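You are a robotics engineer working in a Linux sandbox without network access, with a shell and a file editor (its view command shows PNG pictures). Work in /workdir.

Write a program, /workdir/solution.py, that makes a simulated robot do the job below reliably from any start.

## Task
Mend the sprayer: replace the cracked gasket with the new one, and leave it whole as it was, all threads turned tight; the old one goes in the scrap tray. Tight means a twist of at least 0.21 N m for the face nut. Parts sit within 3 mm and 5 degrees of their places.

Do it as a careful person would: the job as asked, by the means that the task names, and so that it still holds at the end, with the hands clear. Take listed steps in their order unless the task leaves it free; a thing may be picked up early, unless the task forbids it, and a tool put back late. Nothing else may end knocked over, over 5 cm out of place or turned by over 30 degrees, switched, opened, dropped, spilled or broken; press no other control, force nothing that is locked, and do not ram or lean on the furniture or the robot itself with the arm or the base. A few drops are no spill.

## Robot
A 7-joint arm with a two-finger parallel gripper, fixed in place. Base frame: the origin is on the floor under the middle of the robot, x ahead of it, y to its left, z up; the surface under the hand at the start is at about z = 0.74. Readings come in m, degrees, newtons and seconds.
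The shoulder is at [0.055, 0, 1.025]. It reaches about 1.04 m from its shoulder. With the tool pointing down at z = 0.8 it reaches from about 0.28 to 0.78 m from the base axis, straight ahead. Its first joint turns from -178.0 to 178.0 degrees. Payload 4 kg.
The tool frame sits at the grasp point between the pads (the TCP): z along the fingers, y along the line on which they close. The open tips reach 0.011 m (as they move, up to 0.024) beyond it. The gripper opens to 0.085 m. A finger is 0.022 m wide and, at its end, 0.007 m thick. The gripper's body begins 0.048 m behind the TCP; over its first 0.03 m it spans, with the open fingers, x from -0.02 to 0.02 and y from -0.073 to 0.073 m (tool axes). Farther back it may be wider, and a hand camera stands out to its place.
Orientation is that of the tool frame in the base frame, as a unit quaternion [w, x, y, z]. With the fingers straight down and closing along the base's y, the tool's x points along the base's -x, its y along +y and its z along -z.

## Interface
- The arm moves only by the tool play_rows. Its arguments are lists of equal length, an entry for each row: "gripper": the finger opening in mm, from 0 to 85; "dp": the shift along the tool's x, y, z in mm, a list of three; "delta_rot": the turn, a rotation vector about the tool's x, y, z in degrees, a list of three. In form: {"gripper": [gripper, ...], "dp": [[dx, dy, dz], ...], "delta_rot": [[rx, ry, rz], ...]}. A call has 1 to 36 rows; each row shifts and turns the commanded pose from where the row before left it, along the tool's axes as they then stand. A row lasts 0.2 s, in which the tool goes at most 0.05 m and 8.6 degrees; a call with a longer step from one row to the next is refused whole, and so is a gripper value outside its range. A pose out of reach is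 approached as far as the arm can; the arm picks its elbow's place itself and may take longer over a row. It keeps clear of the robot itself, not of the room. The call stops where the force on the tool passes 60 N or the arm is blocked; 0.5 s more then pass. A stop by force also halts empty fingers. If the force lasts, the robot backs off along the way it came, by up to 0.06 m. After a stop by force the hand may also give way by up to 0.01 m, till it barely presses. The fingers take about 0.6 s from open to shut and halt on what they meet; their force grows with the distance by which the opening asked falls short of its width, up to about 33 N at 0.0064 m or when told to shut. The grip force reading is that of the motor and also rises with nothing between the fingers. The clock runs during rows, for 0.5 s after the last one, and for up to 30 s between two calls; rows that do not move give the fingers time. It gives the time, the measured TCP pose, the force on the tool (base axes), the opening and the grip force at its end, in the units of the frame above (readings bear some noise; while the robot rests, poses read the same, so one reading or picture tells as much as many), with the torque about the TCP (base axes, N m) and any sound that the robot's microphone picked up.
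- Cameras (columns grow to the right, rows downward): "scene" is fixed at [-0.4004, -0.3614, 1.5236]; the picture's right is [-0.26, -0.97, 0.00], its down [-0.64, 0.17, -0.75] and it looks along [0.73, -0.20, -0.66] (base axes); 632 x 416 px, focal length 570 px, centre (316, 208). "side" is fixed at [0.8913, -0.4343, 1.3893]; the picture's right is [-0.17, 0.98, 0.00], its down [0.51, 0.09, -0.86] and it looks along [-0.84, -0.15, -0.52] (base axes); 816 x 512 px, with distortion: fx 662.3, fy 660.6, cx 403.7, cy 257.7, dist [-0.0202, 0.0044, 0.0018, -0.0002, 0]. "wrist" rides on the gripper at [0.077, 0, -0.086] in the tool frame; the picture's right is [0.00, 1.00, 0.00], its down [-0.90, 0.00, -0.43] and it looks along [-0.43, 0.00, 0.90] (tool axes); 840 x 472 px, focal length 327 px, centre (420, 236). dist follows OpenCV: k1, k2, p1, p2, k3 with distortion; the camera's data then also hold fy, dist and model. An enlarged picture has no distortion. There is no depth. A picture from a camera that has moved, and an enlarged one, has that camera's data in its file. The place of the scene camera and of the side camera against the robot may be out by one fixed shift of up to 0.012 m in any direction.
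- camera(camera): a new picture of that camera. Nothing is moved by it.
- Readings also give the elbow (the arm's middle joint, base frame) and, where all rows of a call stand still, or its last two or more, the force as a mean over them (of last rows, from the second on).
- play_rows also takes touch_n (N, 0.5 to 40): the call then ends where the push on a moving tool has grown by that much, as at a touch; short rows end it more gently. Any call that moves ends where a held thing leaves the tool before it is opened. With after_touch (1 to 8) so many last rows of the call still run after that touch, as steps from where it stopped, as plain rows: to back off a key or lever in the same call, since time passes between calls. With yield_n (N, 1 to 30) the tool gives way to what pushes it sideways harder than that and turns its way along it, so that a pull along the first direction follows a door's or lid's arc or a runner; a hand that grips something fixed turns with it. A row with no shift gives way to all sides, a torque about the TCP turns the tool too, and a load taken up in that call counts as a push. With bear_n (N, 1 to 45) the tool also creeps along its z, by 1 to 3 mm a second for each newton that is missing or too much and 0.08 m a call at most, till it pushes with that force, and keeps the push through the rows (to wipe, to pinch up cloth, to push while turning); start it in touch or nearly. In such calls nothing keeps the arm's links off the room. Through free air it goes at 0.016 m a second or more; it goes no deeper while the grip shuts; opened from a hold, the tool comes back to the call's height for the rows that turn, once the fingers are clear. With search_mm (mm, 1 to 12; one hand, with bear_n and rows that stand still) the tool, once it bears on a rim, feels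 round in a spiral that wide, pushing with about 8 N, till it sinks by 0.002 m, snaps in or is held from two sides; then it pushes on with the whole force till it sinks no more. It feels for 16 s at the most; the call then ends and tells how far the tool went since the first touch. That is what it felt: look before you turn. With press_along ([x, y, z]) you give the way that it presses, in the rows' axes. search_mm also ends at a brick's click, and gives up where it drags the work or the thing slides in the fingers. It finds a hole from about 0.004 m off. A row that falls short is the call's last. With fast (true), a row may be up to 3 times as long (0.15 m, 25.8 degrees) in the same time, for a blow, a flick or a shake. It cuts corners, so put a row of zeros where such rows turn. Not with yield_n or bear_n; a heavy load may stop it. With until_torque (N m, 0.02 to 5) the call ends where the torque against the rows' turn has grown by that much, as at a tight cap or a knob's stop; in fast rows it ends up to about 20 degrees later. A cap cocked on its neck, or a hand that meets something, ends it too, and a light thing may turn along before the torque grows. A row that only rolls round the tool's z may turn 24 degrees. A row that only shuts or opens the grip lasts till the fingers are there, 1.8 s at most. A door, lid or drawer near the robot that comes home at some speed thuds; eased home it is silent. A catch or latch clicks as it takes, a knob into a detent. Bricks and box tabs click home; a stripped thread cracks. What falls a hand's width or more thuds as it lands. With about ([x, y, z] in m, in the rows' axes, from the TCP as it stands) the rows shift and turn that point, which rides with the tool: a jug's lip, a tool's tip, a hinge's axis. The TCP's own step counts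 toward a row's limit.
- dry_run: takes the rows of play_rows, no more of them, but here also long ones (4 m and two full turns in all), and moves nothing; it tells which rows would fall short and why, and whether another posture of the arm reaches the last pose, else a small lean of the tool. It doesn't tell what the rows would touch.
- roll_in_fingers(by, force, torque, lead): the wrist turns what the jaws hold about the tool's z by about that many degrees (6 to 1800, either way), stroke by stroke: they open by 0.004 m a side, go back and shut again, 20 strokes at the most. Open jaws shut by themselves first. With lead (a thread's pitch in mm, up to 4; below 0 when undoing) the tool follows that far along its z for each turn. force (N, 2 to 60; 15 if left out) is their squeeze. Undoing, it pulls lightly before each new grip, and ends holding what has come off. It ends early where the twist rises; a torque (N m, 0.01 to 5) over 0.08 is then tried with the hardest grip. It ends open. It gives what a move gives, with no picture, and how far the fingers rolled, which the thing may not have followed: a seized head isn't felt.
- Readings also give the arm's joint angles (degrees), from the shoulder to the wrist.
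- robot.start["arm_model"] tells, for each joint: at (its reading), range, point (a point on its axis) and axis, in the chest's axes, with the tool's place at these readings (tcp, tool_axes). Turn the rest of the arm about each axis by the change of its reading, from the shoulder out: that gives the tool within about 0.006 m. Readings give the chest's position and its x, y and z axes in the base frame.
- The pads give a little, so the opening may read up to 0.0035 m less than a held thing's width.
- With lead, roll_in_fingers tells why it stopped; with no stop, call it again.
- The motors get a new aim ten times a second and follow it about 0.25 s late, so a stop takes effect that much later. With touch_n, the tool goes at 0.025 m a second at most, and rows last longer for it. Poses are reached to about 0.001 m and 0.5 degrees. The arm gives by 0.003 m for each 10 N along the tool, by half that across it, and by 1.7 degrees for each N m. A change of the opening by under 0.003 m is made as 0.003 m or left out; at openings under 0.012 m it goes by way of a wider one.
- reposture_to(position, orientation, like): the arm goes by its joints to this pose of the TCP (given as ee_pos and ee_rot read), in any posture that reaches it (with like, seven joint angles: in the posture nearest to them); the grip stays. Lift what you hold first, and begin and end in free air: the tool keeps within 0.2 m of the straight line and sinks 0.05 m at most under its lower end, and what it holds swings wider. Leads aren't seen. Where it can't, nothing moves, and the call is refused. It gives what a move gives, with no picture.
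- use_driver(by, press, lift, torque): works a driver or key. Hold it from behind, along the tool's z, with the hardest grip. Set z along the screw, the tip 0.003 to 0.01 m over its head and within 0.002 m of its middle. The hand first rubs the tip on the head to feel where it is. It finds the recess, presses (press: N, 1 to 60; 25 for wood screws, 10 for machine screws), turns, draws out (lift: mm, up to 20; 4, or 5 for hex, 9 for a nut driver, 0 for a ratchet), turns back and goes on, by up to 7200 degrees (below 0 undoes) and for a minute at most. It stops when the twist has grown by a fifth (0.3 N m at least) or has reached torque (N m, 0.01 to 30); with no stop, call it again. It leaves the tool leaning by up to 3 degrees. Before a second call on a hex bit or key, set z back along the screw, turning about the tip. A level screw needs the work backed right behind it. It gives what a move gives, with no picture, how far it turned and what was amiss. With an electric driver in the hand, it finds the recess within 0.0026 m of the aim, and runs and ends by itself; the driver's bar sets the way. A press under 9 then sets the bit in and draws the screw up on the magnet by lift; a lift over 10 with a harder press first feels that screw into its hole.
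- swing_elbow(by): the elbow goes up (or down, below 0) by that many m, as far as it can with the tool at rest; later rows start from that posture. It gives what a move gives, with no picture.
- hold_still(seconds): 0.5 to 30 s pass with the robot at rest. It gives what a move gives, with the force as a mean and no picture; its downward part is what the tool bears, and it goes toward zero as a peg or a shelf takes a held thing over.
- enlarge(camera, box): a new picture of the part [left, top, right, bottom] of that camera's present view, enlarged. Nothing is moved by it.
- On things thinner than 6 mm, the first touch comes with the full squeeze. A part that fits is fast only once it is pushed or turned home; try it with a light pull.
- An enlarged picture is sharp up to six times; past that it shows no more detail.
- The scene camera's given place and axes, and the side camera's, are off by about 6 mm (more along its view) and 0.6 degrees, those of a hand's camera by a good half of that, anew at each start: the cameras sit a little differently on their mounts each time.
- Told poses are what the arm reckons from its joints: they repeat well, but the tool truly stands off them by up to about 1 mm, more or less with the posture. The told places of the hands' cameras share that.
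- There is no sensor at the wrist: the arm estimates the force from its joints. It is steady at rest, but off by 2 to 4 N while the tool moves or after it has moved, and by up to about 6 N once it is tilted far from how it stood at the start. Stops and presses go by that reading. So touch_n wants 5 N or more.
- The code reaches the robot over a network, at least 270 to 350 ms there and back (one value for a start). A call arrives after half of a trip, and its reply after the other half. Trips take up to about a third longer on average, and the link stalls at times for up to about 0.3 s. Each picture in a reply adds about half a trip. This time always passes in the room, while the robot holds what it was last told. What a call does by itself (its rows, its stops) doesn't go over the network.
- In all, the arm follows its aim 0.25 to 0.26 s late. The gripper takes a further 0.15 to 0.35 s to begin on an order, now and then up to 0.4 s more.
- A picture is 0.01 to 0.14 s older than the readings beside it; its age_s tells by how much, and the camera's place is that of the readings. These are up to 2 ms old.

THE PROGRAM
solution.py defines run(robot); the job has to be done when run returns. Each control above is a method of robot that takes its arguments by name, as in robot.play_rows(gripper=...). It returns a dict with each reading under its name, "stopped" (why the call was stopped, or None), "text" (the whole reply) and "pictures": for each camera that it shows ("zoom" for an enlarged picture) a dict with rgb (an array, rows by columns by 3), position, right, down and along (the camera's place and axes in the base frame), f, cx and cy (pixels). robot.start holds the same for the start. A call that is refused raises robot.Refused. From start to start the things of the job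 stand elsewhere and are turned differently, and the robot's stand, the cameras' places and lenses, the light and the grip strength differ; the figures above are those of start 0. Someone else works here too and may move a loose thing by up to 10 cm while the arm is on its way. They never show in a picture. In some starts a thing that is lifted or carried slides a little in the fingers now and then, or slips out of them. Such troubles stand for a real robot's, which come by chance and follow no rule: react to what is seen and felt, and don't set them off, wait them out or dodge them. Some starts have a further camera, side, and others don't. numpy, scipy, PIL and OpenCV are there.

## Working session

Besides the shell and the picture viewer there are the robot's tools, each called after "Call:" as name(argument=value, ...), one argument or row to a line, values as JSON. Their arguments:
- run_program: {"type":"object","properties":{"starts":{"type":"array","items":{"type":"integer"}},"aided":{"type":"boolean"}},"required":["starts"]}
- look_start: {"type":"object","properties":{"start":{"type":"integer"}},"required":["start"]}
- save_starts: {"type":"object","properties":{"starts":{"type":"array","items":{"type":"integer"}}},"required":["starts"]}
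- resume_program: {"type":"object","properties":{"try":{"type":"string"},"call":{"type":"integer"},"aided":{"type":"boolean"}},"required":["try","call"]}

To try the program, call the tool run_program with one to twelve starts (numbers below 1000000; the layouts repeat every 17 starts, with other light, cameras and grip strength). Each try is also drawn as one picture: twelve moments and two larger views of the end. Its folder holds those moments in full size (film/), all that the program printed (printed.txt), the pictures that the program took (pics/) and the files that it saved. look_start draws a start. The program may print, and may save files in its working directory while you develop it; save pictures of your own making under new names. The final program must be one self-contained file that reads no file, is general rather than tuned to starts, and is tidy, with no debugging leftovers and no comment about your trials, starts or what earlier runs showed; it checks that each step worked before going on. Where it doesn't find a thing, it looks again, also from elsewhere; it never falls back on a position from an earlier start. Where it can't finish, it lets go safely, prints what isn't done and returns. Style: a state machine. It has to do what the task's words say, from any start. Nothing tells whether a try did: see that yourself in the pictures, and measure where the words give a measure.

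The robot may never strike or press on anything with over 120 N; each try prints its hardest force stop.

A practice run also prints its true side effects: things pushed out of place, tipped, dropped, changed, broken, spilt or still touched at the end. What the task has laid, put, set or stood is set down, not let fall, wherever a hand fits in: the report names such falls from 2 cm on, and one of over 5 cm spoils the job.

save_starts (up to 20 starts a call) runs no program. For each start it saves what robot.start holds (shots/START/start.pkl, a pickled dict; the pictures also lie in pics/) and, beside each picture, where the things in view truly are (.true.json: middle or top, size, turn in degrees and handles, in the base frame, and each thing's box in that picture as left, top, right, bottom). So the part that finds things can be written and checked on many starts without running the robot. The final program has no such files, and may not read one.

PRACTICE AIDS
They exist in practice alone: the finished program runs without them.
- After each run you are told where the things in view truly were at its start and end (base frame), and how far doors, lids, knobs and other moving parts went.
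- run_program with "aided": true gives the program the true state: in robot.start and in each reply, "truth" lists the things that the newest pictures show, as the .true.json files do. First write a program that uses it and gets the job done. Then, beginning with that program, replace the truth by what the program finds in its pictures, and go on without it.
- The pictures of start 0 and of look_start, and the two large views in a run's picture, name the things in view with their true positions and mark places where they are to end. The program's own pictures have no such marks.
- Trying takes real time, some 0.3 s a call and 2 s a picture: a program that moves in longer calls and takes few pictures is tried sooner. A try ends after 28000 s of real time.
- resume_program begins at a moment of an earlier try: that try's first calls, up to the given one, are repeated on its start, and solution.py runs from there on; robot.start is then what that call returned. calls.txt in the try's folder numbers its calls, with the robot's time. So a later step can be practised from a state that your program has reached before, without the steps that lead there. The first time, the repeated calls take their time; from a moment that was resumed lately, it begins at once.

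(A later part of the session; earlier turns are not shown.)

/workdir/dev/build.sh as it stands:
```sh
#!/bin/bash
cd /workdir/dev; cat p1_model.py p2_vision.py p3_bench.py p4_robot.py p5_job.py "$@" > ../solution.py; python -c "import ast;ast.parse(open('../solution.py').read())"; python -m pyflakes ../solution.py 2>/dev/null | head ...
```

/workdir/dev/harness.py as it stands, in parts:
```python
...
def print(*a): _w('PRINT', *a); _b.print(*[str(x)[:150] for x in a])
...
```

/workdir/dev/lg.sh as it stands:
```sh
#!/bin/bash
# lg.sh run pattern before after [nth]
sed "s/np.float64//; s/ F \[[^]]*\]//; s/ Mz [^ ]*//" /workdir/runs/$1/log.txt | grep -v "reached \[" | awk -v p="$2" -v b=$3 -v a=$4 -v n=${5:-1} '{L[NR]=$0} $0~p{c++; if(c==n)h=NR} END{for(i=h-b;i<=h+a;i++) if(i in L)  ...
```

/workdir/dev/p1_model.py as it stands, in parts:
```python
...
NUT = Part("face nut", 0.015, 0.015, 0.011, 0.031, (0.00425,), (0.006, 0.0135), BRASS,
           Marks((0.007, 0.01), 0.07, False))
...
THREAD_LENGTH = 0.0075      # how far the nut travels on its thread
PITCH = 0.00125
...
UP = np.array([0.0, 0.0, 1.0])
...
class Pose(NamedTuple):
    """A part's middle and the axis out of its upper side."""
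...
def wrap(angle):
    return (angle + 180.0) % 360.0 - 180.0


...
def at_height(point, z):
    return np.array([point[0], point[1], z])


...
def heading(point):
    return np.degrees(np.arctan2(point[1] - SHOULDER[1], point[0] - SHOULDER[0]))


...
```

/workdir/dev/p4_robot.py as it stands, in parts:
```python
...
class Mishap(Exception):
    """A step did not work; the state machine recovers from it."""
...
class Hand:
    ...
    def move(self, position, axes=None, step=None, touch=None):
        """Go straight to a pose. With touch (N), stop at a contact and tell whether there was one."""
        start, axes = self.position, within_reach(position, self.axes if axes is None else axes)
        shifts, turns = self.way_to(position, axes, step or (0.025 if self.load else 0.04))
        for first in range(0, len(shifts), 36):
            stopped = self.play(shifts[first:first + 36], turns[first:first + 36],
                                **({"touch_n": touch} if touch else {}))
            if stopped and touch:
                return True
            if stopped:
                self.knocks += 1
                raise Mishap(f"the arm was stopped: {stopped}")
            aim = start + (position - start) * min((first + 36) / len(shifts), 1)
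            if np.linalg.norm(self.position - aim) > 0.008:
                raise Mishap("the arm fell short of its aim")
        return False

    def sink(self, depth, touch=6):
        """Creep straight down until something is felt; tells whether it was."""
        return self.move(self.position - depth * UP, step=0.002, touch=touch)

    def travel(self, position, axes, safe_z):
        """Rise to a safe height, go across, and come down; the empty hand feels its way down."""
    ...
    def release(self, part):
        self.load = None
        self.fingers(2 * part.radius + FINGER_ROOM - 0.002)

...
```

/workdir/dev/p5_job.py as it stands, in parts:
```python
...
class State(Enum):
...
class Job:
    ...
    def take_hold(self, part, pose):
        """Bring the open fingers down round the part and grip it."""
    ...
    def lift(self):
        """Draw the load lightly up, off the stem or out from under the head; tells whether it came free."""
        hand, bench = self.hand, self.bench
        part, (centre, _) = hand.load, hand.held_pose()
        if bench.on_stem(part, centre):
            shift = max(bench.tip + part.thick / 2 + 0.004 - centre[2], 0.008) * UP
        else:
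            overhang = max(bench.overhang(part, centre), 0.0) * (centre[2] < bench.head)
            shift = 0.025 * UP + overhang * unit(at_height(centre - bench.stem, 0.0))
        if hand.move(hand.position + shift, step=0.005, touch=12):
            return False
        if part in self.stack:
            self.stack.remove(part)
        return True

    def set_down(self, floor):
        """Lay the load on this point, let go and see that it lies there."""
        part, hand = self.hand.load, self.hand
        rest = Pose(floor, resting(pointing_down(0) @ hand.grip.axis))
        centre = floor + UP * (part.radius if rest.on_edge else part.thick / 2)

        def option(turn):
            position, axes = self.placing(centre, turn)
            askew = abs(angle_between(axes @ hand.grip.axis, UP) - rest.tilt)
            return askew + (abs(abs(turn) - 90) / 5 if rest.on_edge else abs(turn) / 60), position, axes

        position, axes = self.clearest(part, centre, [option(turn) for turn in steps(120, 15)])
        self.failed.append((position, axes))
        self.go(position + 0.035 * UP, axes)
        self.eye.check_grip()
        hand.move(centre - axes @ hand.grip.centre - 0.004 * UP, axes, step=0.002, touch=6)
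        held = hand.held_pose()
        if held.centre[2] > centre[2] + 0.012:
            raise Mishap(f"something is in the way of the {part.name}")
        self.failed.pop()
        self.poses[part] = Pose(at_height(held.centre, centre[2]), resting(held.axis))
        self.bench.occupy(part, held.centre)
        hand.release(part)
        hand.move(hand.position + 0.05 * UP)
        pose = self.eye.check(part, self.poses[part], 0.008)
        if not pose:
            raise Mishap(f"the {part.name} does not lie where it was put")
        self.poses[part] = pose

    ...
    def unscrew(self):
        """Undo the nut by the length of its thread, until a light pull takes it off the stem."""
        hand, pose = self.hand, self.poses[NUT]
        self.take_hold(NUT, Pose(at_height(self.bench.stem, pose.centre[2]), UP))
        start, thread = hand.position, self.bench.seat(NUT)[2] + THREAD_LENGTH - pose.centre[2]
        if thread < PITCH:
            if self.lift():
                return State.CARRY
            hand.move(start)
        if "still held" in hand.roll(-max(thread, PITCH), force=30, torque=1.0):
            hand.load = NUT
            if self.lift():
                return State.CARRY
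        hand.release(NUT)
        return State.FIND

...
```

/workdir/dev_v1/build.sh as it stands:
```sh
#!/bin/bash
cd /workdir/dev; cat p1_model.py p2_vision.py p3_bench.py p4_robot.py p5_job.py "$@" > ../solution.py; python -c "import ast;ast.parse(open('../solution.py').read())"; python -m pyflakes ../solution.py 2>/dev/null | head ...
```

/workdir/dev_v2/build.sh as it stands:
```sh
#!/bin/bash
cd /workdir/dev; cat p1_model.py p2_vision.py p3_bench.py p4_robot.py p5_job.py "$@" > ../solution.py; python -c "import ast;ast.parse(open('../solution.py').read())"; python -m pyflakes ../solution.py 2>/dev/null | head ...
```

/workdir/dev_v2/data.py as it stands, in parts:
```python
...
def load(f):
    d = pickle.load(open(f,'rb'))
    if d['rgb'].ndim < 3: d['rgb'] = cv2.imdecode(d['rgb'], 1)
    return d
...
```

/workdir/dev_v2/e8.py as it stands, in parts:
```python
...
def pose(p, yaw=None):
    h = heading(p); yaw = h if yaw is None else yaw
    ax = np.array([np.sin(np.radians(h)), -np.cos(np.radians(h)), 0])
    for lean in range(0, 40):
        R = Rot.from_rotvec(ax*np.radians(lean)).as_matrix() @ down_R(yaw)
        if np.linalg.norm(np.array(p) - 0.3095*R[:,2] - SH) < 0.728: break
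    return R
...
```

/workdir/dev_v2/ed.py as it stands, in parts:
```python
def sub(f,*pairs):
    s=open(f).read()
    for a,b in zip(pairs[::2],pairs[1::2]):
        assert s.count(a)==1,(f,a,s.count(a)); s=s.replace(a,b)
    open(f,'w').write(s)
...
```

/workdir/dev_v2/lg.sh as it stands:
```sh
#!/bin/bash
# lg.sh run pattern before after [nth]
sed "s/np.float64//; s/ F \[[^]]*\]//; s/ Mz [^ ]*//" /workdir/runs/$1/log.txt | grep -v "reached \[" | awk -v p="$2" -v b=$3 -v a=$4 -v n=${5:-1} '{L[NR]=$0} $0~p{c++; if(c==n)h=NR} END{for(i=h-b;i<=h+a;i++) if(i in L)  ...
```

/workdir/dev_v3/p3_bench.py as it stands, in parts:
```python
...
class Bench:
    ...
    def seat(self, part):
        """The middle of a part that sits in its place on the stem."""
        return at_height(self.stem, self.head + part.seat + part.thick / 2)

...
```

```bash
cd /workdir/dev; cat > t3.py <<'E'
from ed import *
sub('p4_robot.py',
'''            if stopped and touch:
                return True
            if stopped:
                self.knocks += 1
                raise Mishap(f"the arm was stopped: {stopped}")
            aim = start + (position - start) * min((first + 36) / len(shifts), 1)
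            if np.linalg.norm(self.position - aim) > 0.008:
                raise Mishap("the arm fell short of its aim")
''','''            aim = start + (position - start) * min((first + 36) / len(shifts), 1)
            short = np.linalg.norm(self.position - aim) > 0.008
            if touch and (stopped or short):
                return True
            if stopped:
                self.knocks += 1
                raise Mishap(f"the arm was stopped: {stopped}")
            if short:
                raise Mishap("the arm fell short of its aim")
''')
sub('p5_job.py',
'- centre[2], 0.008) * UP','- centre[2], 0.014) * UP',
'hand.move(hand.position + shift, step=0.005, touch=12)','hand.move(hand.position + shift, step=0.004, touch=12)',
'hand.grip.centre - 0.004 * UP, axes, step=0.002','hand.grip.centre - 0.002 * UP, axes, step=0.002',
'''        hand, pose = self.hand, self.poses[NUT]
        self.take_hold(NUT, Pose(at_height(self.bench.stem, pose.centre[2]), UP))
        start, thread = hand.position, self.bench.seat(NUT)[2] + THREAD_LENGTH - pose.centre[2]
        if thread < PITCH:
            if self.lift():
                return State.CARRY
            hand.move(start)
''','''        hand, pose = self.hand, Pose(at_height(self.bench.stem, self.poses[NUT].centre[2]), UP)
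        thread = self.bench.seat(NUT)[2] + THREAD_LENGTH - pose.centre[2]
        self.take_hold(NUT, pose)
        if thread < PITCH:
            if self.lift():
                return State.CARRY
            hand.release(NUT)
            self.take_hold(NUT, pose)
''')
E
python t3.py; ./build.sh harness.py
```

```text
1533 ../solution.py
```

Call:
run_program(
  starts=[700,712,713,714,715,716,717,718,719,720,721,722],
  aided=true,
)

```text
start 700: the program ran to its end; ended at 822 s after 270 calls; force stops 0; side effects: none; picture: runs/053_start700/film.png
truly, at the start (base frame, m): new gasket middle [0.267, -0.503, 0.76], turned -176.0 degrees; spray face middle [0.35, -0.615, 0.864], turned -180.0 degrees; face nut middle [0.35, -0.615, 0.878], turned -180.0 degrees; cracked gasket middle [0.35, -0.615, 0.844], turned -180.0 degrees; scrap top [0.179, -0.649, 0.744], turned 163.0 degrees; gasket peg middle [0.267, -0.503, 0.753], turned -176.0 degrees
truly, at the end (base frame, m): new gasket middle [0.35, -0.616, 0.844], turned -174.0 degrees; flow disc middle [0.351, -0.616, 0.852], turned 178.0 degrees; spray face middle [0.351, -0.615, 0.864], turned 179.0 degrees; face nut middle [0.35, -0.615, 0.878], turned -173.0 degrees; cracked gasket middle [0.179, -0.651, 0.748], turned 166.0 degrees; scrap top [0.179, -0.649, 0.744], turned 163.0 degrees; scrap tray middle [0.179, -0.649, 0.752], turned 163.0 degrees; leaflet middle [0.273, -0.883, 0.873], turned -175.0 degrees; gasket peg middle [0.267, -0.503, 0.753], turned -176.0 degrees
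TIGHTEN: the nut bears 0.65 N m
Done: the sprayer is mended.

start 712: the program ran to its end; ended at 829 s after 282 calls; force stops 0; side effects: none; picture: runs/053_start712/film.png
truly, at the start (base frame, m): new gasket middle [0.036, -0.489, 0.76], turned 175.0 degrees; flow disc middle [0.2, -0.615, 0.852], turned -180.0 degrees; spray face middle [0.2, -0.615, 0.864], turned -180.0 degrees; face nut middle [0.2, -0.615, 0.878], turned -180.0 degrees; cracked gasket middle [0.2, -0.615, 0.844], turned -180.0 degrees; scrap top [0.043, -0.611, 0.744], turned -179.0 degrees
truly, at the end (base frame, m): new gasket middle [0.2, -0.615, 0.844], turned -170.0 degrees; flow disc middle [0.199, -0.615, 0.852], turned 177.0 degrees; spray face middle [0.2, -0.615, 0.864], turned 179.0 degrees; face nut middle [0.2, -0.615, 0.878], turned 170.0 degrees; cracked gasket middle [0.043, -0.611, 0.748], turned 166.0 degrees; scrap top [0.043, -0.611, 0.744], turned -179.0 degrees; scrap tray middle [0.043, -0.611, 0.752], turned -179.0 degrees; gasket peg middle [0.036, -0.489, 0.753], turned 175.0 degrees; leaflet middle [0.093, -0.886, 0.873], turned -176.0 degrees
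TIGHTEN: the nut bears 0.68 N m
Done: the sprayer is mended.

start 713: the program ran to its end; ended at 846 s after 278 calls; force stops 0; side effects: none; picture: runs/053_start713/film.png
truly, at the start (base frame, m): new gasket middle [0.19, -0.532, 0.76], turned -157.0 degrees; flow disc middle [0.3, -0.615, 0.852], turned -180.0 degrees; spray face middle [0.3, -0.615, 0.864], turned -180.0 degrees; face nut middle [0.3, -0.615, 0.878], turned -180.0 degrees; cracked gasket middle [0.3, -0.615, 0.844], turned -180.0 degrees; scrap top [0.047, -0.713, 0.744], turned -160.0 degrees
truly, at the end (base frame, m): new gasket middle [0.3, -0.615, 0.844], turned -149.0 degrees; flow disc middle [0.3, -0.616, 0.852], turned -176.0 degrees; spray face middle [0.3, -0.616, 0.864], turned 179.0 degrees; face nut middle [0.3, -0.615, 0.878], turned 8.0 degrees; cracked gasket middle [0.048, -0.715, 0.748], turned 159.0 degrees; scrap top [0.047, -0.713, 0.744], turned -160.0 degrees; scrap tray middle [0.047, -0.713, 0.752], turned -160.0 degrees; gasket peg middle [0.19, -0.532, 0.753], turned -157.0 degrees; leaflet middle [0.397, -0.866, 0.873], turned 171.0 degrees
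TIGHTEN: the nut bears 0.59 N m
Done: the sprayer is mended.

start 714: the program ran to its end; ended at 902 s after 300 calls; force stops 0; side effects: none; picture: runs/053_start714/film.png
truly, at the start (base frame, m): new gasket middle [0.174, -0.493, 0.76], turned -171.0 degrees; spray face middle [0.3, -0.615, 0.864], turned -180.0 degrees; face nut middle [0.3, -0.615, 0.878], turned -180.0 degrees; cracked gasket middle [0.3, -0.615, 0.844], turned -180.0 degrees; scrap top [0.08, -0.679, 0.744], turned 171.0 degrees; gasket peg middle [0.174, -0.493, 0.753], turned -171.0 degrees
truly, at the end (base frame, m): new gasket middle [0.3, -0.616, 0.844], turned -163.0 degrees; flow disc middle [0.3, -0.616, 0.852], turned -160.0 degrees; spray face middle [0.3, -0.615, 0.864], turned 179.0 degrees; face nut middle [0.3, -0.615, 0.878], turned -6.0 degrees; cracked gasket middle [0.08, -0.682, 0.748], turned 161.0 degrees; scrap top [0.08, -0.679, 0.744], turned 171.0 degrees; scrap tray middle [0.08, -0.679, 0.752], turned 171.0 degrees; leaflet middle [0.249, -0.9, 0.873], turned 179.0 degrees; gasket peg middle [0.174, -0.493, 0.753], turned -171.0 degrees
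PARK: the flow disc slipped out of the fingers
TIGHTEN: the nut bears 0.83 N m
Done: the sprayer is mended.

start 715: the program ran to its end; ended at 966 s after 346 calls; force stops 0; side effects: none; picture: runs/053_start715/film.png
truly, at the start (base frame, m): new gasket middle [0.096, -0.495, 0.76], turned 157.0 degrees; flow disc middle [0.3, -0.615, 0.852], turned -180.0 degrees; spray face middle [0.3, -0.615, 0.864], turned -180.0 degrees; face nut middle [0.3, -0.615, 0.878], turned -180.0 degrees; cracked gasket middle [0.3, -0.615, 0.844], turned -180.0 degrees; scrap top [0.058, -0.707, 0.744], turned -163.0 degrees; gasket peg middle [0.096, -0.495, 0.753], turned 157.0 degrees
truly, at the end (base frame, m): new gasket middle [0.3, -0.616, 0.844], turned 173.0 degrees; flow disc middle [0.3, -0.615, 0.852], turned 178.0 degrees; spray face middle [0.3, -0.616, 0.864], turned -133.0 degrees; face nut middle [0.3, -0.615, 0.878], turned 6.0 degrees; cracked gasket middle [0.056, -0.708, 0.748], turned 161.0 degrees; scrap top [0.057, -0.707, 0.744], turned -163.0 degrees; scrap tray middle [0.057, -0.707, 0.752], turned -163.0 degrees; gasket peg middle [0.096, -0.495, 0.753], turned 157.0 degrees; leaflet middle [0.272, -0.935, 0.873], turned 177.0 degrees
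PARK: the spray face slipped out of the fingers
PICK: the face nut is no longer there
TIGHTEN: the nut bears 0.50 N m
Done: the sprayer is mended.

start 716: the program ran to its end; ended at 902 s after 303 calls; force stops 0; side effects: none; picture: runs/053_start716/film.png
truly, at the start (base frame, m): new gasket middle [0.043, -0.556, 0.76], turned 168.0 degrees; flow disc middle [0.25, -0.615, 0.852], turned -180.0 degrees; spray face middle [0.25, -0.615, 0.864], turned -180.0 degrees; face nut middle [0.25, -0.615, 0.878], turned -180.0 degrees; cracked gasket middle [0.25, -0.615, 0.844], turned -180.0 degrees; scrap top [0.015, -0.722, 0.744], turned 175.0 degrees
truly, at the end (base frame, m): new gasket middle [0.25, -0.615, 0.844], turned -175.0 degrees; flow disc middle [0.251, -0.615, 0.852], turned 170.0 degrees; spray face middle [0.249, -0.616, 0.864], turned 179.0 degrees; face nut middle [0.25, -0.615, 0.878], turned 2.0 degrees; cracked gasket middle [0.015, -0.72, 0.748], turned 160.0 degrees; scrap top [0.015, -0.722, 0.744], turned 175.0 degrees; scrap tray middle [0.015, -0.722, 0.752], turned 175.0 degrees; gasket peg middle [0.043, -0.556, 0.753], turned 168.0 degrees; leaflet middle [0.337, -0.864, 0.873], turned 172.0 degrees
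PICK: the fingers did not close on the flow disc
TIGHTEN: the nut bears 0.66 N m
Done: the sprayer is mended.

start 717: the program ran to its end; ended at 1034 s after 360 calls; force stops 0; side effects: none; picture: runs/053_start717/film.png
truly, at the start (base frame, m): new gasket middle [0.267, -0.503, 0.76], turned -176.0 degrees; flow disc middle [0.35, -0.615, 0.852], turned -180.0 degrees; spray face middle [0.35, -0.615, 0.864], turned -180.0 degrees; face nut middle [0.35, -0.615, 0.878], turned -180.0 degrees; cracked gasket middle [0.35, -0.615, 0.844], turned -180.0 degrees; scrap top [0.179, -0.649, 0.744], turned 163.0 degrees; gasket peg middle [0.267, -0.503, 0.753], turned -176.0 degrees; scrap tray middle [0.179, -0.649, 0.752], turned 163.0 degrees
truly, at the end (base frame, m): new gasket middle [0.35, -0.614, 0.844], turned -172.0 degrees; flow disc middle [0.349, -0.615, 0.852], turned -138.0 degrees; spray face middle [0.35, -0.614, 0.864], turned -172.0 degrees; face nut middle [0.35, -0.615, 0.878], turned -172.0 degrees; cracked gasket middle [0.181, -0.651, 0.748], turned 166.0 degrees; scrap top [0.179, -0.649, 0.744], turned 163.0 degrees; scrap tray middle [0.179, -0.649, 0.752], turned 163.0 degrees; leaflet middle [0.273, -0.883, 0.873], turned -175.0 degrees; gasket peg middle [0.267, -0.503, 0.753], turned -176.0 degrees
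PARK: the flow disc slipped out of the fingers
PICK: the new gasket is no longer there
TIGHTEN: the nut bears 0.64 N m
Done: the sprayer is mended.

start 718: the program ran to its end; ended at 821 s after 266 calls; force stops 0; side effects: none; picture: runs/053_start718/film.png
truly, at the start (base frame, m): new gasket middle [0.186, -0.565, 0.76], turned 160.0 degrees; flow disc middle [0.35, -0.615, 0.852], turned -180.0 degrees; spray face middle [0.35, -0.615, 0.864], turned -180.0 degrees; face nut middle [0.35, -0.615, 0.878], turned -180.0 degrees; cracked gasket middle [0.35, -0.615, 0.844], turned -180.0 degrees; scrap top [0.081, -0.702, 0.744], turned -178.0 degrees
truly, at the end (base frame, m): new gasket middle [0.35, -0.615, 0.844], turned 171.0 degrees; flow disc middle [0.349, -0.615, 0.852], turned 178.0 degrees; spray face middle [0.351, -0.615, 0.864], turned 178.0 degrees; face nut middle [0.35, -0.615, 0.878], turned -170.0 degrees; cracked gasket middle [0.082, -0.702, 0.748], turned 157.0 degrees; scrap top [0.082, -0.702, 0.744], turned -178.0 degrees; scrap tray middle [0.082, -0.702, 0.752], turned -178.0 degrees; gasket peg middle [0.186, -0.565, 0.753], turned 160.0 degrees; leaflet middle [0.247, -0.901, 0.873], turned 176.0 degrees
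TIGHTEN: the nut bears 0.71 N m
Done: the sprayer is mended.

start 719: the program ran to its end; ended at 945 s after 313 calls; force stops 0; side effects: none; picture: runs/053_start719/film.png
truly, at the start (base frame, m): new gasket middle [0.323, -0.481, 0.76], turned -115.0 degrees; flow disc middle [0.505, -0.506, 0.852], turned -135.0 degrees; spray face middle [0.505, -0.506, 0.864], turned -135.0 degrees; face nut middle [0.505, -0.506, 0.878], turned -135.0 degrees; cracked gasket middle [0.505, -0.506, 0.844], turned -135.0 degrees; scrap top [0.366, -0.69, 0.744], turned -109.0 degrees
truly, at the end (base frame, m): new gasket middle [0.505, -0.506, 0.844], turned -103.0 degrees; flow disc middle [0.505, -0.507, 0.852], turned -135.0 degrees; spray face middle [0.505, -0.506, 0.864], turned -130.0 degrees; face nut middle [0.505, -0.506, 0.878], turned 5.0 degrees; cracked gasket middle [0.367, -0.693, 0.748], turned -152.0 degrees; scrap top [0.366, -0.69, 0.744], turned -109.0 degrees; scrap tray middle [0.366, -0.69, 0.752], turned -109.0 degrees; leaflet middle [0.598, -0.788, 0.873], turned -136.0 degrees; gasket peg middle [0.323, -0.481, 0.753], turned -115.0 degrees
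PICK: the fingers did not close on the spray face
TIGHTEN: the nut bears 0.60 N m
Done: the sprayer is mended.

start 720: the program ran to its end; ended at 876 s after 283 calls; force stops 0; side effects: none; picture: runs/053_start720/film.png
truly, at the start (base frame, m): new gasket middle [0.032, -0.564, 0.76], turned -163.0 degrees; flow disc middle [0.3, -0.615, 0.852], turned -180.0 degrees; spray face middle [0.3, -0.615, 0.864], turned -180.0 degrees; face nut middle [0.3, -0.615, 0.878], turned -180.0 degrees; cracked gasket middle [0.3, -0.615, 0.844], turned -180.0 degrees; scrap top [0.07, -0.695, 0.744], turned 180.0 degrees; gasket peg middle [0.032, -0.564, 0.753], turned -163.0 degrees
truly, at the end (base frame, m): new gasket middle [0.3, -0.615, 0.844], turned -140.0 degrees; flow disc middle [0.3, -0.614, 0.852], turned 179.0 degrees; spray face middle [0.301, -0.615, 0.864], turned 179.0 degrees; face nut middle [0.3, -0.615, 0.878], turned 174.0 degrees; cracked gasket middle [0.069, -0.698, 0.748], turned 160.0 degrees; scrap top [0.07, -0.695, 0.744], turned -180.0 degrees; scrap tray middle [0.07, -0.695, 0.752], turned -180.0 degrees; gasket peg middle [0.032, -0.564, 0.753], turned -163.0 degrees; leaflet middle [0.323, -0.873, 0.873], turned 177.0 degrees
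PICK: the fingers did not close on the face nut
TIGHTEN: the nut bears 0.63 N m
Done: the sprayer is mended.

start 721: the program ran to its end; ended at 821 s after 267 calls; force stops 0; side effects: none; picture: runs/053_start721/film.png
truly, at the start (base frame, m): new gasket middle [0.13, -0.492, 0.76], turned 176.0 degrees; flow disc middle [0.2, -0.615, 0.852], turned -180.0 degrees; spray face middle [0.2, -0.615, 0.864], turned -180.0 degrees; face nut middle [0.2, -0.615, 0.878], turned -180.0 degrees; cracked gasket middle [0.2, -0.615, 0.844], turned -180.0 degrees; scrap top [-0.019, -0.642, 0.744], turned -173.0 degrees
truly, at the end (base frame, m): new gasket middle [0.2, -0.616, 0.844], turned 179.0 degrees; flow disc middle [0.2, -0.616, 0.852], turned 177.0 degrees; spray face middle [0.2, -0.615, 0.864], turned 178.0 degrees; face nut middle [0.2, -0.615, 0.878], turned 177.0 degrees; cracked gasket middle [-0.019, -0.645, 0.748], turned 160.0 degrees; scrap top [-0.019, -0.643, 0.744], turned -173.0 degrees; scrap tray middle [-0.019, -0.643, 0.752], turned -173.0 degrees; gasket peg middle [0.13, -0.492, 0.753], turned 176.0 degrees; leaflet middle [0.111, -0.903, 0.873], turned -178.0 degrees
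TIGHTEN: the nut bears 0.58 N m
Done: the sprayer is mended.

start 722: the program ran to its end; ended at 844 s after 271 calls; force stops 0; side effects: none; picture: runs/053_start722/film.png
truly, at the start (base frame, m): new gasket middle [0.121, -0.527, 0.76], turned -165.0 degrees; flow disc middle [0.3, -0.615, 0.852], turned -180.0 degrees; spray face middle [0.3, -0.615, 0.864], turned -180.0 degrees; face nut middle [0.3, -0.615, 0.878], turned -180.0 degrees; cracked gasket middle [0.3, -0.615, 0.844], turned -180.0 degrees; scrap top [0.034, -0.69, 0.744], turned 164.0 degrees; gasket peg middle [0.121, -0.527, 0.753], turned -165.0 degrees
truly, at the end (base frame, m): new gasket middle [0.3, -0.614, 0.844], turned -151.0 degrees; flow disc middle [0.3, -0.615, 0.852], turned 179.0 degrees; spray face middle [0.3, -0.616, 0.864], turned 179.0 degrees; face nut middle [0.3, -0.615, 0.878], turned -175.0 degrees; cracked gasket middle [0.035, -0.693, 0.748], turned 157.0 degrees; scrap top [0.034, -0.69, 0.744], turned 164.0 degrees; scrap tray middle [0.034, -0.69, 0.752], turned 164.0 degrees; gasket peg middle [0.121, -0.527, 0.753], turned -165.0 degrees; leaflet middle [0.424, -0.81, 0.873], turned -171.0 degrees
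TIGHTEN: the nut bears 0.60 N m
Done: the sprayer is mended.
```

```bash
cd /workdir/dev; cat > fin.py <<'E'
import sys,pickle,glob,numpy as np
Z={'new gasket':.844,'flow disc':.852,'spray face':.864,'face nut':.878,'cracked gasket':.748}
n=0
for r in sorted(sum([glob.glob('../runs/%s_*'%a) for a in sys.argv[1:]],[])):
    last={}
    for f in sorted(glob.glob(r+'/v*.pkl'),reverse=True):
        for t in pickle.load(open(f,'rb')).get('truth') or []: last.setdefault(t['name'],t)
        if all(k in last for k in Z): break
    bad=[(k,last[k]['tilt'],last[k]['centre']) for k in Z if k in last and (last[k]['tilt']>2 or abs(last[k]['centre'][2]-Z[k])>0.0011)]
    n+=1
    if bad: print(r,bad)
print(n,'runs checked')
E
python fin.py 043 046 051 052 053; W=170 ./lg.sh 053_start717 "new gasket is no" 8 8; W=170 ./lg.sh 053_start719 "did not close" 9 14 | grep -E "fit|PRINT|gap 0"
```

```text
../runs/046_start217 [('new gasket', 0, [0.76, -0.1, 0.76]), ('cracked gasket', 0, [0.715, 0.2, 0.844])]
48 runs checked
#166 play 3  [565.2, -452.0, 924.9] j [-40, 60, 8, 3] gap 85.3 0.1 
#167 camera 
#168 enlarge [368, 127, 471, 230]
fit new gasket ok e0.99 c1.00 t0.1 [566.7, -450.8, 743.2] err [1.7, 0.2, -0.8] tt 0   0.2s
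STATE pick new gasket
#169 play 3 {'touch_n': 15} [566.4, -450.1, 811.4] j [-39, 64, 7, 3] gap 68.0 0.0 
#170 enlarge [340, 155, 507, 322]
fit new gasket NONE e0.03 c0.00 t0.6 [574.2, -460.8, 753.1] err [-48.8, 7.2, 9.1] tt 0   0.4s
PRINT PICK: the new gasket is no longer there
STATE recover new gasket
#171 play 3  [566.4, -450.2, 811.6] j [-39, 64, 7, 3] gap 68.0 0.1 
#172 play 3  [565.7, -450.4, 924.5] j [-40, 60, 8, 2] gap 68.0 0.1 
#173 swin 0 {'by': 0.3} [565.8, -450.1, 924.0] j [-40, 60, 8, 2] gap 68.0 0.0 out of reach, approached as far as the arm can: row 1
STATE find new gasket
#174 play 1  [565.8, -451.1, 924.5] j [-40, 59, 8, 3] gap 85.3 0.1 
#175 camera 
#176 enlarge [369, 128, 472, 231]
fit spray face ok e1.00 c0.99 t0.2 [424.3, -369.7, 746.1] err [0.3, -0.7, -0.9] tt 0   0.1s
#194 play 3  [425.0, -370.0, 764.0] j [-41, 48, 7, 6] gap 0.0 33.1 
PRINT PICK: the fingers did not close on the spray face
fit spray face NONE e0.04 c0.10 t0.1 [413.1, -372.6, 743.2] err [56.1, 0.4, -3.8] tt 0   0.6s
fit spray face ok e0.99 c0.99 t0.3 [356.1, -374.5, 745.9] err [-0.9, -1.5, -1.1] tt 0   0.2s
```

```bash
cd /workdir/dev; python - <<'E'
import pickle,glob,os,json,numpy as np
exec(open('p1_model.py').read())
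rows=[]
for d in glob.glob('../shots/*/start.pkl'):
    n=int(d.split('/')[2]); s=pickle.load(open(d,'rb'))
    t=[x for f in glob.glob(os.path.dirname(d)+'/pics/*.true.json') for x in json.load(open(f))['things'] if x['name']=='spray face']
    rows.append((round(wrap(heading(s['ee_pos'])-heading(t[0]['centre']))),n))
rows.sort(); print(rows[:8],rows[-6:])
E
cat > blind.py <<'E'

# ---- dev: no fixed cameras
_run0 = run
def run(robot):
    for k in ('scene', 'side'): robot.start['pictures'].pop(k, None)
    _run0(robot)
E
./build.sh harness.py blind.py
```

```text
[(-55, 2), (-54, 200), (-52, 472), (-52, 605), (-51, 10), (-49, 14), (-49, 624), (-48, 7)] [(31, 619), (32, 16), (34, 625), (35, 628), (39, 639), (40, 606)]
1539 ../solution.py
```

Call:
run_program(
  starts=[472,605,624,639,628,625],
  aided=true,
)

```text
start 472: the program ran to its end; ended at 842 s after 273 calls; force stops 0; side effects: none; picture: runs/054_start472/film.png
truly, at the start (base frame, m): new gasket middle [0.76, -0.1, 0.76], turned -100.0 degrees; flow disc middle [0.715, 0.2, 0.852], turned -90.0 degrees; spray face middle [0.715, 0.2, 0.864], turned -90.0 degrees; face nut middle [0.715, 0.2, 0.878], turned -90.0 degrees; cracked gasket middle [0.715, 0.2, 0.844], turned -90.0 degrees; scrap top [0.759, 0.052, 0.744], turned -95.0 degrees
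truly, at the end (base frame, m): new gasket middle [0.715, 0.2, 0.844], turned -76.0 degrees; flow disc middle [0.715, 0.201, 0.852], turned -92.0 degrees; spray face middle [0.715, 0.201, 0.864], turned -92.0 degrees; face nut middle [0.715, 0.2, 0.878], turned -91.0 degrees; cracked gasket middle [0.761, 0.051, 0.748], turned -102.0 degrees; scrap top [0.759, 0.047, 0.744], turned -95.0 degrees; scrap tray middle [0.759, 0.047, 0.752], turned -95.0 degrees; gasket peg middle [0.76, -0.099, 0.753], turned -100.0 degrees; leaflet middle [0.959, 0.227, 0.873], turned -94.0 degrees
TIGHTEN: the nut bears 0.78 N m
Done: the sprayer is mended.

start 605: the program ran to its end; ended at 947 s after 332 calls; force stops 0; side effects: none; picture: runs/054_start605/film.png
truly, at the start (base frame, m): new gasket middle [0.149, -0.503, 0.76], turned 141.0 degrees; flow disc middle [0.3, -0.615, 0.852], turned -180.0 degrees; spray face middle [0.3, -0.615, 0.864], turned -180.0 degrees; face nut middle [0.3, -0.615, 0.878], turned -180.0 degrees; cracked gasket middle [0.3, -0.615, 0.844], turned -180.0 degrees; scrap top [0.025, -0.691, 0.744], turned -152.0 degrees
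truly, at the end (base frame, m): new gasket middle [0.3, -0.615, 0.844], turned 152.0 degrees; flow disc middle [0.3, -0.615, 0.852], turned 179.0 degrees; spray face middle [0.3, -0.616, 0.864], turned -177.0 degrees; face nut middle [0.3, -0.615, 0.878], turned -121.0 degrees; cracked gasket middle [0.027, -0.69, 0.748], turned 156.0 degrees; scrap top [0.025, -0.692, 0.744], turned -152.0 degrees; scrap tray middle [0.025, -0.692, 0.752], turned -152.0 degrees; gasket peg middle [0.149, -0.503, 0.753], turned 141.0 degrees; leaflet middle [0.404, -0.797, 0.873], turned -170.0 degrees
PARK: the face nut slipped out of the fingers
FIT: the spray face slipped out of the fingers
TIGHTEN: the nut bears 0.52 N m
Done: the sprayer is mended.

start 624: the program ran to its end; ended at 826 s after 267 calls; force stops 0; side effects: none; picture: runs/054_start624/film.png
truly, at the start (base frame, m): new gasket middle [0.049, -0.536, 0.76], turned 152.0 degrees; flow disc middle [0.3, -0.615, 0.852], turned -180.0 degrees; spray face middle [0.3, -0.615, 0.864], turned -180.0 degrees; face nut middle [0.3, -0.615, 0.878], turned -180.0 degrees; cracked gasket middle [0.3, -0.615, 0.844], turned -180.0 degrees; scrap top [0.039, -0.733, 0.744], turned 146.0 degrees
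truly, at the end (base frame, m): new gasket middle [0.3, -0.615, 0.844], turned 173.0 degrees; flow disc middle [0.3, -0.615, 0.852], turned 180.0 degrees; spray face middle [0.3, -0.616, 0.864], turned 179.0 degrees; face nut middle [0.3, -0.615, 0.878], turned -174.0 degrees; cracked gasket middle [0.04, -0.735, 0.748], turned 158.0 degrees; scrap top [0.039, -0.733, 0.744], turned 146.0 degrees; scrap tray middle [0.039, -0.733, 0.752], turned 146.0 degrees; gasket peg middle [0.049, -0.536, 0.753], turned 152.0 degrees; leaflet middle [0.396, -0.863, 0.873], turned -171.0 degrees
TIGHTEN: the nut bears 0.51 N m
Done: the sprayer is mended.

start 639: the program ran to its end; ended at 934 s after 318 calls; force stops 0; side effects: none; picture: runs/054_start639/film.png
truly, at the start (base frame, m): new gasket middle [0.149, -0.503, 0.76], turned 141.0 degrees; flow disc middle [0.3, -0.615, 0.852], turned -180.0 degrees; spray face middle [0.3, -0.615, 0.864], turned -180.0 degrees; face nut middle [0.3, -0.615, 0.878], turned -180.0 degrees; cracked gasket middle [0.3, -0.615, 0.844], turned -180.0 degrees; scrap top [0.025, -0.691, 0.744], turned -152.0 degrees
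truly, at the end (base frame, m): new gasket middle [0.3, -0.616, 0.844], turned 151.0 degrees; flow disc middle [0.301, -0.615, 0.852], turned -159.0 degrees; spray face middle [0.3, -0.616, 0.864], turned 173.0 degrees; face nut middle [0.3, -0.615, 0.878], turned -173.0 degrees; cracked gasket middle [0.026, -0.691, 0.748], turned 163.0 degrees; scrap top [0.025, -0.691, 0.744], turned -152.0 degrees; scrap tray middle [0.025, -0.691, 0.752], turned -152.0 degrees; gasket peg middle [0.149, -0.503, 0.753], turned 141.0 degrees; leaflet middle [0.404, -0.797, 0.873], turned -170.0 degrees
PARK: the flow disc slipped out of the fingers
PICK: the fingers did not close on the spray face
TIGHTEN: the nut bears 0.66 N m
Done: the sprayer is mended.

start 628: the program ran to its end; ended at 823 s after 270 calls; force stops 0; side effects: none; picture: runs/054_start628/film.png
truly, at the start (base frame, m): new gasket middle [0.19, -0.532, 0.76], turned -157.0 degrees; spray face middle [0.3, -0.615, 0.864], turned -180.0 degrees; face nut middle [0.3, -0.615, 0.878], turned -180.0 degrees; cracked gasket middle [0.3, -0.615, 0.844], turned -180.0 degrees; scrap top [0.047, -0.713, 0.744], turned -160.0 degrees
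truly, at the end (base frame, m): new gasket middle [0.3, -0.616, 0.844], turned -149.0 degrees; flow disc middle [0.3, -0.615, 0.852], turned 179.0 degrees; spray face middle [0.3, -0.616, 0.864], turned 179.0 degrees; face nut middle [0.3, -0.615, 0.878], turned -173.0 degrees; cracked gasket middle [0.046, -0.714, 0.748], turned 158.0 degrees; scrap top [0.047, -0.713, 0.744], turned -160.0 degrees; scrap tray middle [0.047, -0.713, 0.752], turned -160.0 degrees; gasket peg middle [0.19, -0.532, 0.753], turned -156.0 degrees; leaflet middle [0.397, -0.866, 0.873], turned 171.0 degrees
TIGHTEN: the nut bears 0.63 N m
Done: the sprayer is mended.

start 625: the program ran to its end; ended at 926 s after 304 calls; force stops 0; side effects: none; picture: runs/054_start625/film.png
truly, at the start (base frame, m): new gasket middle [0.76, -0.1, 0.76], turned -100.0 degrees; flow disc middle [0.715, 0.2, 0.852], turned -90.0 degrees; spray face middle [0.715, 0.2, 0.864], turned -90.0 degrees; face nut middle [0.715, 0.2, 0.878], turned -90.0 degrees; cracked gasket middle [0.715, 0.2, 0.844], turned -90.0 degrees; scrap top [0.759, 0.052, 0.744], turned -95.0 degrees
truly, at the end (base frame, m): new gasket middle [0.715, 0.201, 0.844], turned -83.0 degrees; spray face middle [0.715, 0.2, 0.864], turned -91.0 degrees; face nut middle [0.715, 0.2, 0.878], turned 82.0 degrees; cracked gasket middle [0.76, 0.051, 0.748], turned -102.0 degrees; scrap top [0.759, 0.052, 0.744], turned -95.0 degrees; scrap tray middle [0.759, 0.052, 0.752], turned -95.0 degrees; gasket peg middle [0.76, -0.1, 0.753], turned -100.0 degrees; leaflet middle [0.959, 0.227, 0.873], turned -94.0 degrees
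PICK: the fingers did not close on the face nut
TIGHTEN: the nut bears 0.73 N m
Done: the sprayer is mended.
```

```bash
cd /workdir/dev; python fin.py 054; ./build.sh; cp p*.py ../dev_v3/; cp ../solution.py ../dev_v3/solution_clean.py; awk 'length>110 {print FILENAME": "NR": "length}' ../solution.py; echo "-- leftovers:"; grep -n -i -E "truth|harness|open\(|pickle|debug|trial|_w\(|import (os|sys|time|json)|start [0-9]" ../solution.py; echo "-- prints:"; grep -n "print(" ../solution.py | cut -c1-130; tail -5 ../solution.py; md5sum ../solution.py
```

```text
6 runs checked
1466 ../solution.py
../solution.py: 787: 112
-- leftovers:
-- prints:
954:                print(f"{state.name}: {trouble}")
1403:        print(f"TIGHTEN: the nut bears {twist:.2f} N m")
1454:                print(f"END: {trouble}")
1462:        print("Not done: " + "; ".join(undone) + "." if undone else "Done: the sprayer is mended.")
        print("Not done: " + "; ".join(undone) + "." if undone else "Done: the sprayer is mended.")


def run(robot):
    Job(robot).run()
68dc25975c25be056c6af7ec535b018e  ../solution.py
```

```bash
cd /workdir/dev; sed -n '/    def unscrew/,/    def pick/p;/    def lift/,/    def set_down/p;/    def inspect/,/    # ----- the end/p' p5_job.py; sed -n '/def contorted/,/def held_pose/p' p4_robot.py
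```

```text
    def lift(self):
        """Draw the load lightly up, off the stem or out from under the head; tells whether it came free."""
        hand, bench = self.hand, self.bench
        part, (centre, _) = hand.load, hand.held_pose()
        if bench.on_stem(part, centre):
            shift = max(bench.tip + part.thick / 2 + 0.004 - centre[2], 0.014) * UP
        else:
            overhang = max(bench.overhang(part, centre), 0.0) * (centre[2] < bench.head)
            shift = 0.025 * UP + overhang * unit(at_height(centre - bench.stem, 0.0))
        if hand.move(hand.position + shift, step=0.004, touch=12):
            return False
        if part in self.stack:
            self.stack.remove(part)
        return True

    def set_down(self, floor):
    def unscrew(self):
        """Undo the nut by the length of its thread, until a light pull takes it off the stem."""
        hand, pose = self.hand, Pose(at_height(self.bench.stem, self.poses[NUT].centre[2]), UP)
        thread = self.bench.seat(NUT)[2] + THREAD_LENGTH - pose.centre[2]
        self.take_hold(NUT, pose)
        if thread < PITCH:
            if self.lift():
                return State.CARRY
            hand.release(NUT)
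            self.take_hold(NUT, pose)
        if "still held" in hand.roll(-max(thread, PITCH), force=30, torque=1.0):
            hand.load = NUT
            if self.lift():
                return State.CARRY
        hand.release(NUT)
        return State.FIND

    def pick(self):
    def inspect(self):
        """A last look at the sprayer and into the tray."""
        if not all(self.seated(part, self.locate(part)) for part in (NUT, FACE)):
            return State.END
        pose = self.locate(OLD)
        self.scrapped = bool(pose) and self.bench.tray.margin(pose.centre) > OLD.radius
        self.inspected = self.scrapped
        return State.END if self.scrapped else State.NEXT

    def recover(self):
        """Get the hand clear, then take the work up again from what is seen."""
        hand, self.threaded = self.hand, None
        self.fallen.add(self.part)
        if hand.load and not self.lift():
            hand.release(hand.load)
        if not hand.load:
            hand.fingers(max(hand.gap, 2 * self.part.radius + FINGER_ROOM) if self.part else WIDE_OPEN)
        self.rise()
        hand.raise_elbow()
        if hand.contorted:
            self.look_out(heading(hand.position))
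        if not self.calibrated:
            return State.SURVEY
        if hand.load:
            return State.CARRY
        return State.NEXT if len(self.stack) == len(MENDED) and self.scrapped else State.FIND

    # ----- the end
    def contorted(self):
        """Whether the first joint points away from the wrist, so that it may run out of range."""
        return abs(wrap(self.joints[0] - heading(self.position - WRIST_BEHIND * self.axes[:, 2]))) > 35

    def straighten(self):
        """In free air: take up the plain posture for this pose, if the arm can."""
        orientation = np.roll(Rotation.from_matrix(self.axes).as_quat(), 1)
        with suppress(self.robot.Refused):
            self.note(self.robot.reposture_to(position=self.position.tolist(), orientation=orientation.tolist(),
                                              like=[heading(self.position), 10, 0, 80, 0, 60, 0]))

    def held_pose(self):
```

```bash
cd /workdir; md5sum solution.py; wc -l solution.py; awk 'length>110 {print FILENAME": "FNR": "length}' solution.py; sed -n 775,800p solution.py; ls; ls dev
```

```text
68dc25975c25be056c6af7ec535b018e  solution.py
1466 solution.py
solution.py: 787: 112
    def raise_elbow(self):
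        self.note(self.robot.swing_elbow(by=0.3))

    @property
    def contorted(self):
        """Whether the first joint points away from the wrist, so that it may run out of range."""
        return abs(wrap(self.joints[0] - heading(self.position - WRIST_BEHIND * self.axes[:, 2]))) > 35

    def straighten(self):
        """In free air: take up the plain posture for this pose, if the arm can."""
        orientation = np.roll(Rotation.from_matrix(self.axes).as_quat(), 1)
        with suppress(self.robot.Refused):
            self.note(self.robot.reposture_to(position=self.position.tolist(), orientation=orientation.tolist(),
                                              like=[heading(self.position), 10, 0, 80, 0, 60, 0]))

    def held_pose(self):
        return Pose(self.position + self.axes @ self.grip.centre, self.axes @ self.grip.axis)


class Eye:
    """The wrist camera."""

    def __init__(self, robot, hand):
        self.robot, self.hand = robot, hand
        self.mount = np.zeros(6)
        self.wood = None
dev
dev_v1
dev_v2
dev_v3
pics
runs
shots
solution.py
start0
base.py
base2.py
blind.py
bt.py
build.sh
cal_test.py
colstat.py
data.py
drop.py
e1.py
e2.py
e3.py
e4.py
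e5.py
e6.py
e7.py
e8.py
e9.py
ed.py
endm.py
ev.sh
f1.py
f2.py
fin.py
fs.py
g1.py
g2.py
geo.py
harness.py
lg.sh
lv.py
m1.py
m2.py
m3.py
m4.py
mont.py
near.py
nutdata.py
off.py
ov.py
p1_model.py
p2_vision.py
p3_bench.py
p4_robot.py
p5_job.py
r52.py
rs.py
sd.py
sm.py
smm.sh
t1.py
t2.py
t3.py
t44.py
vis0.py
vt.py
x1.py
x2.py
```

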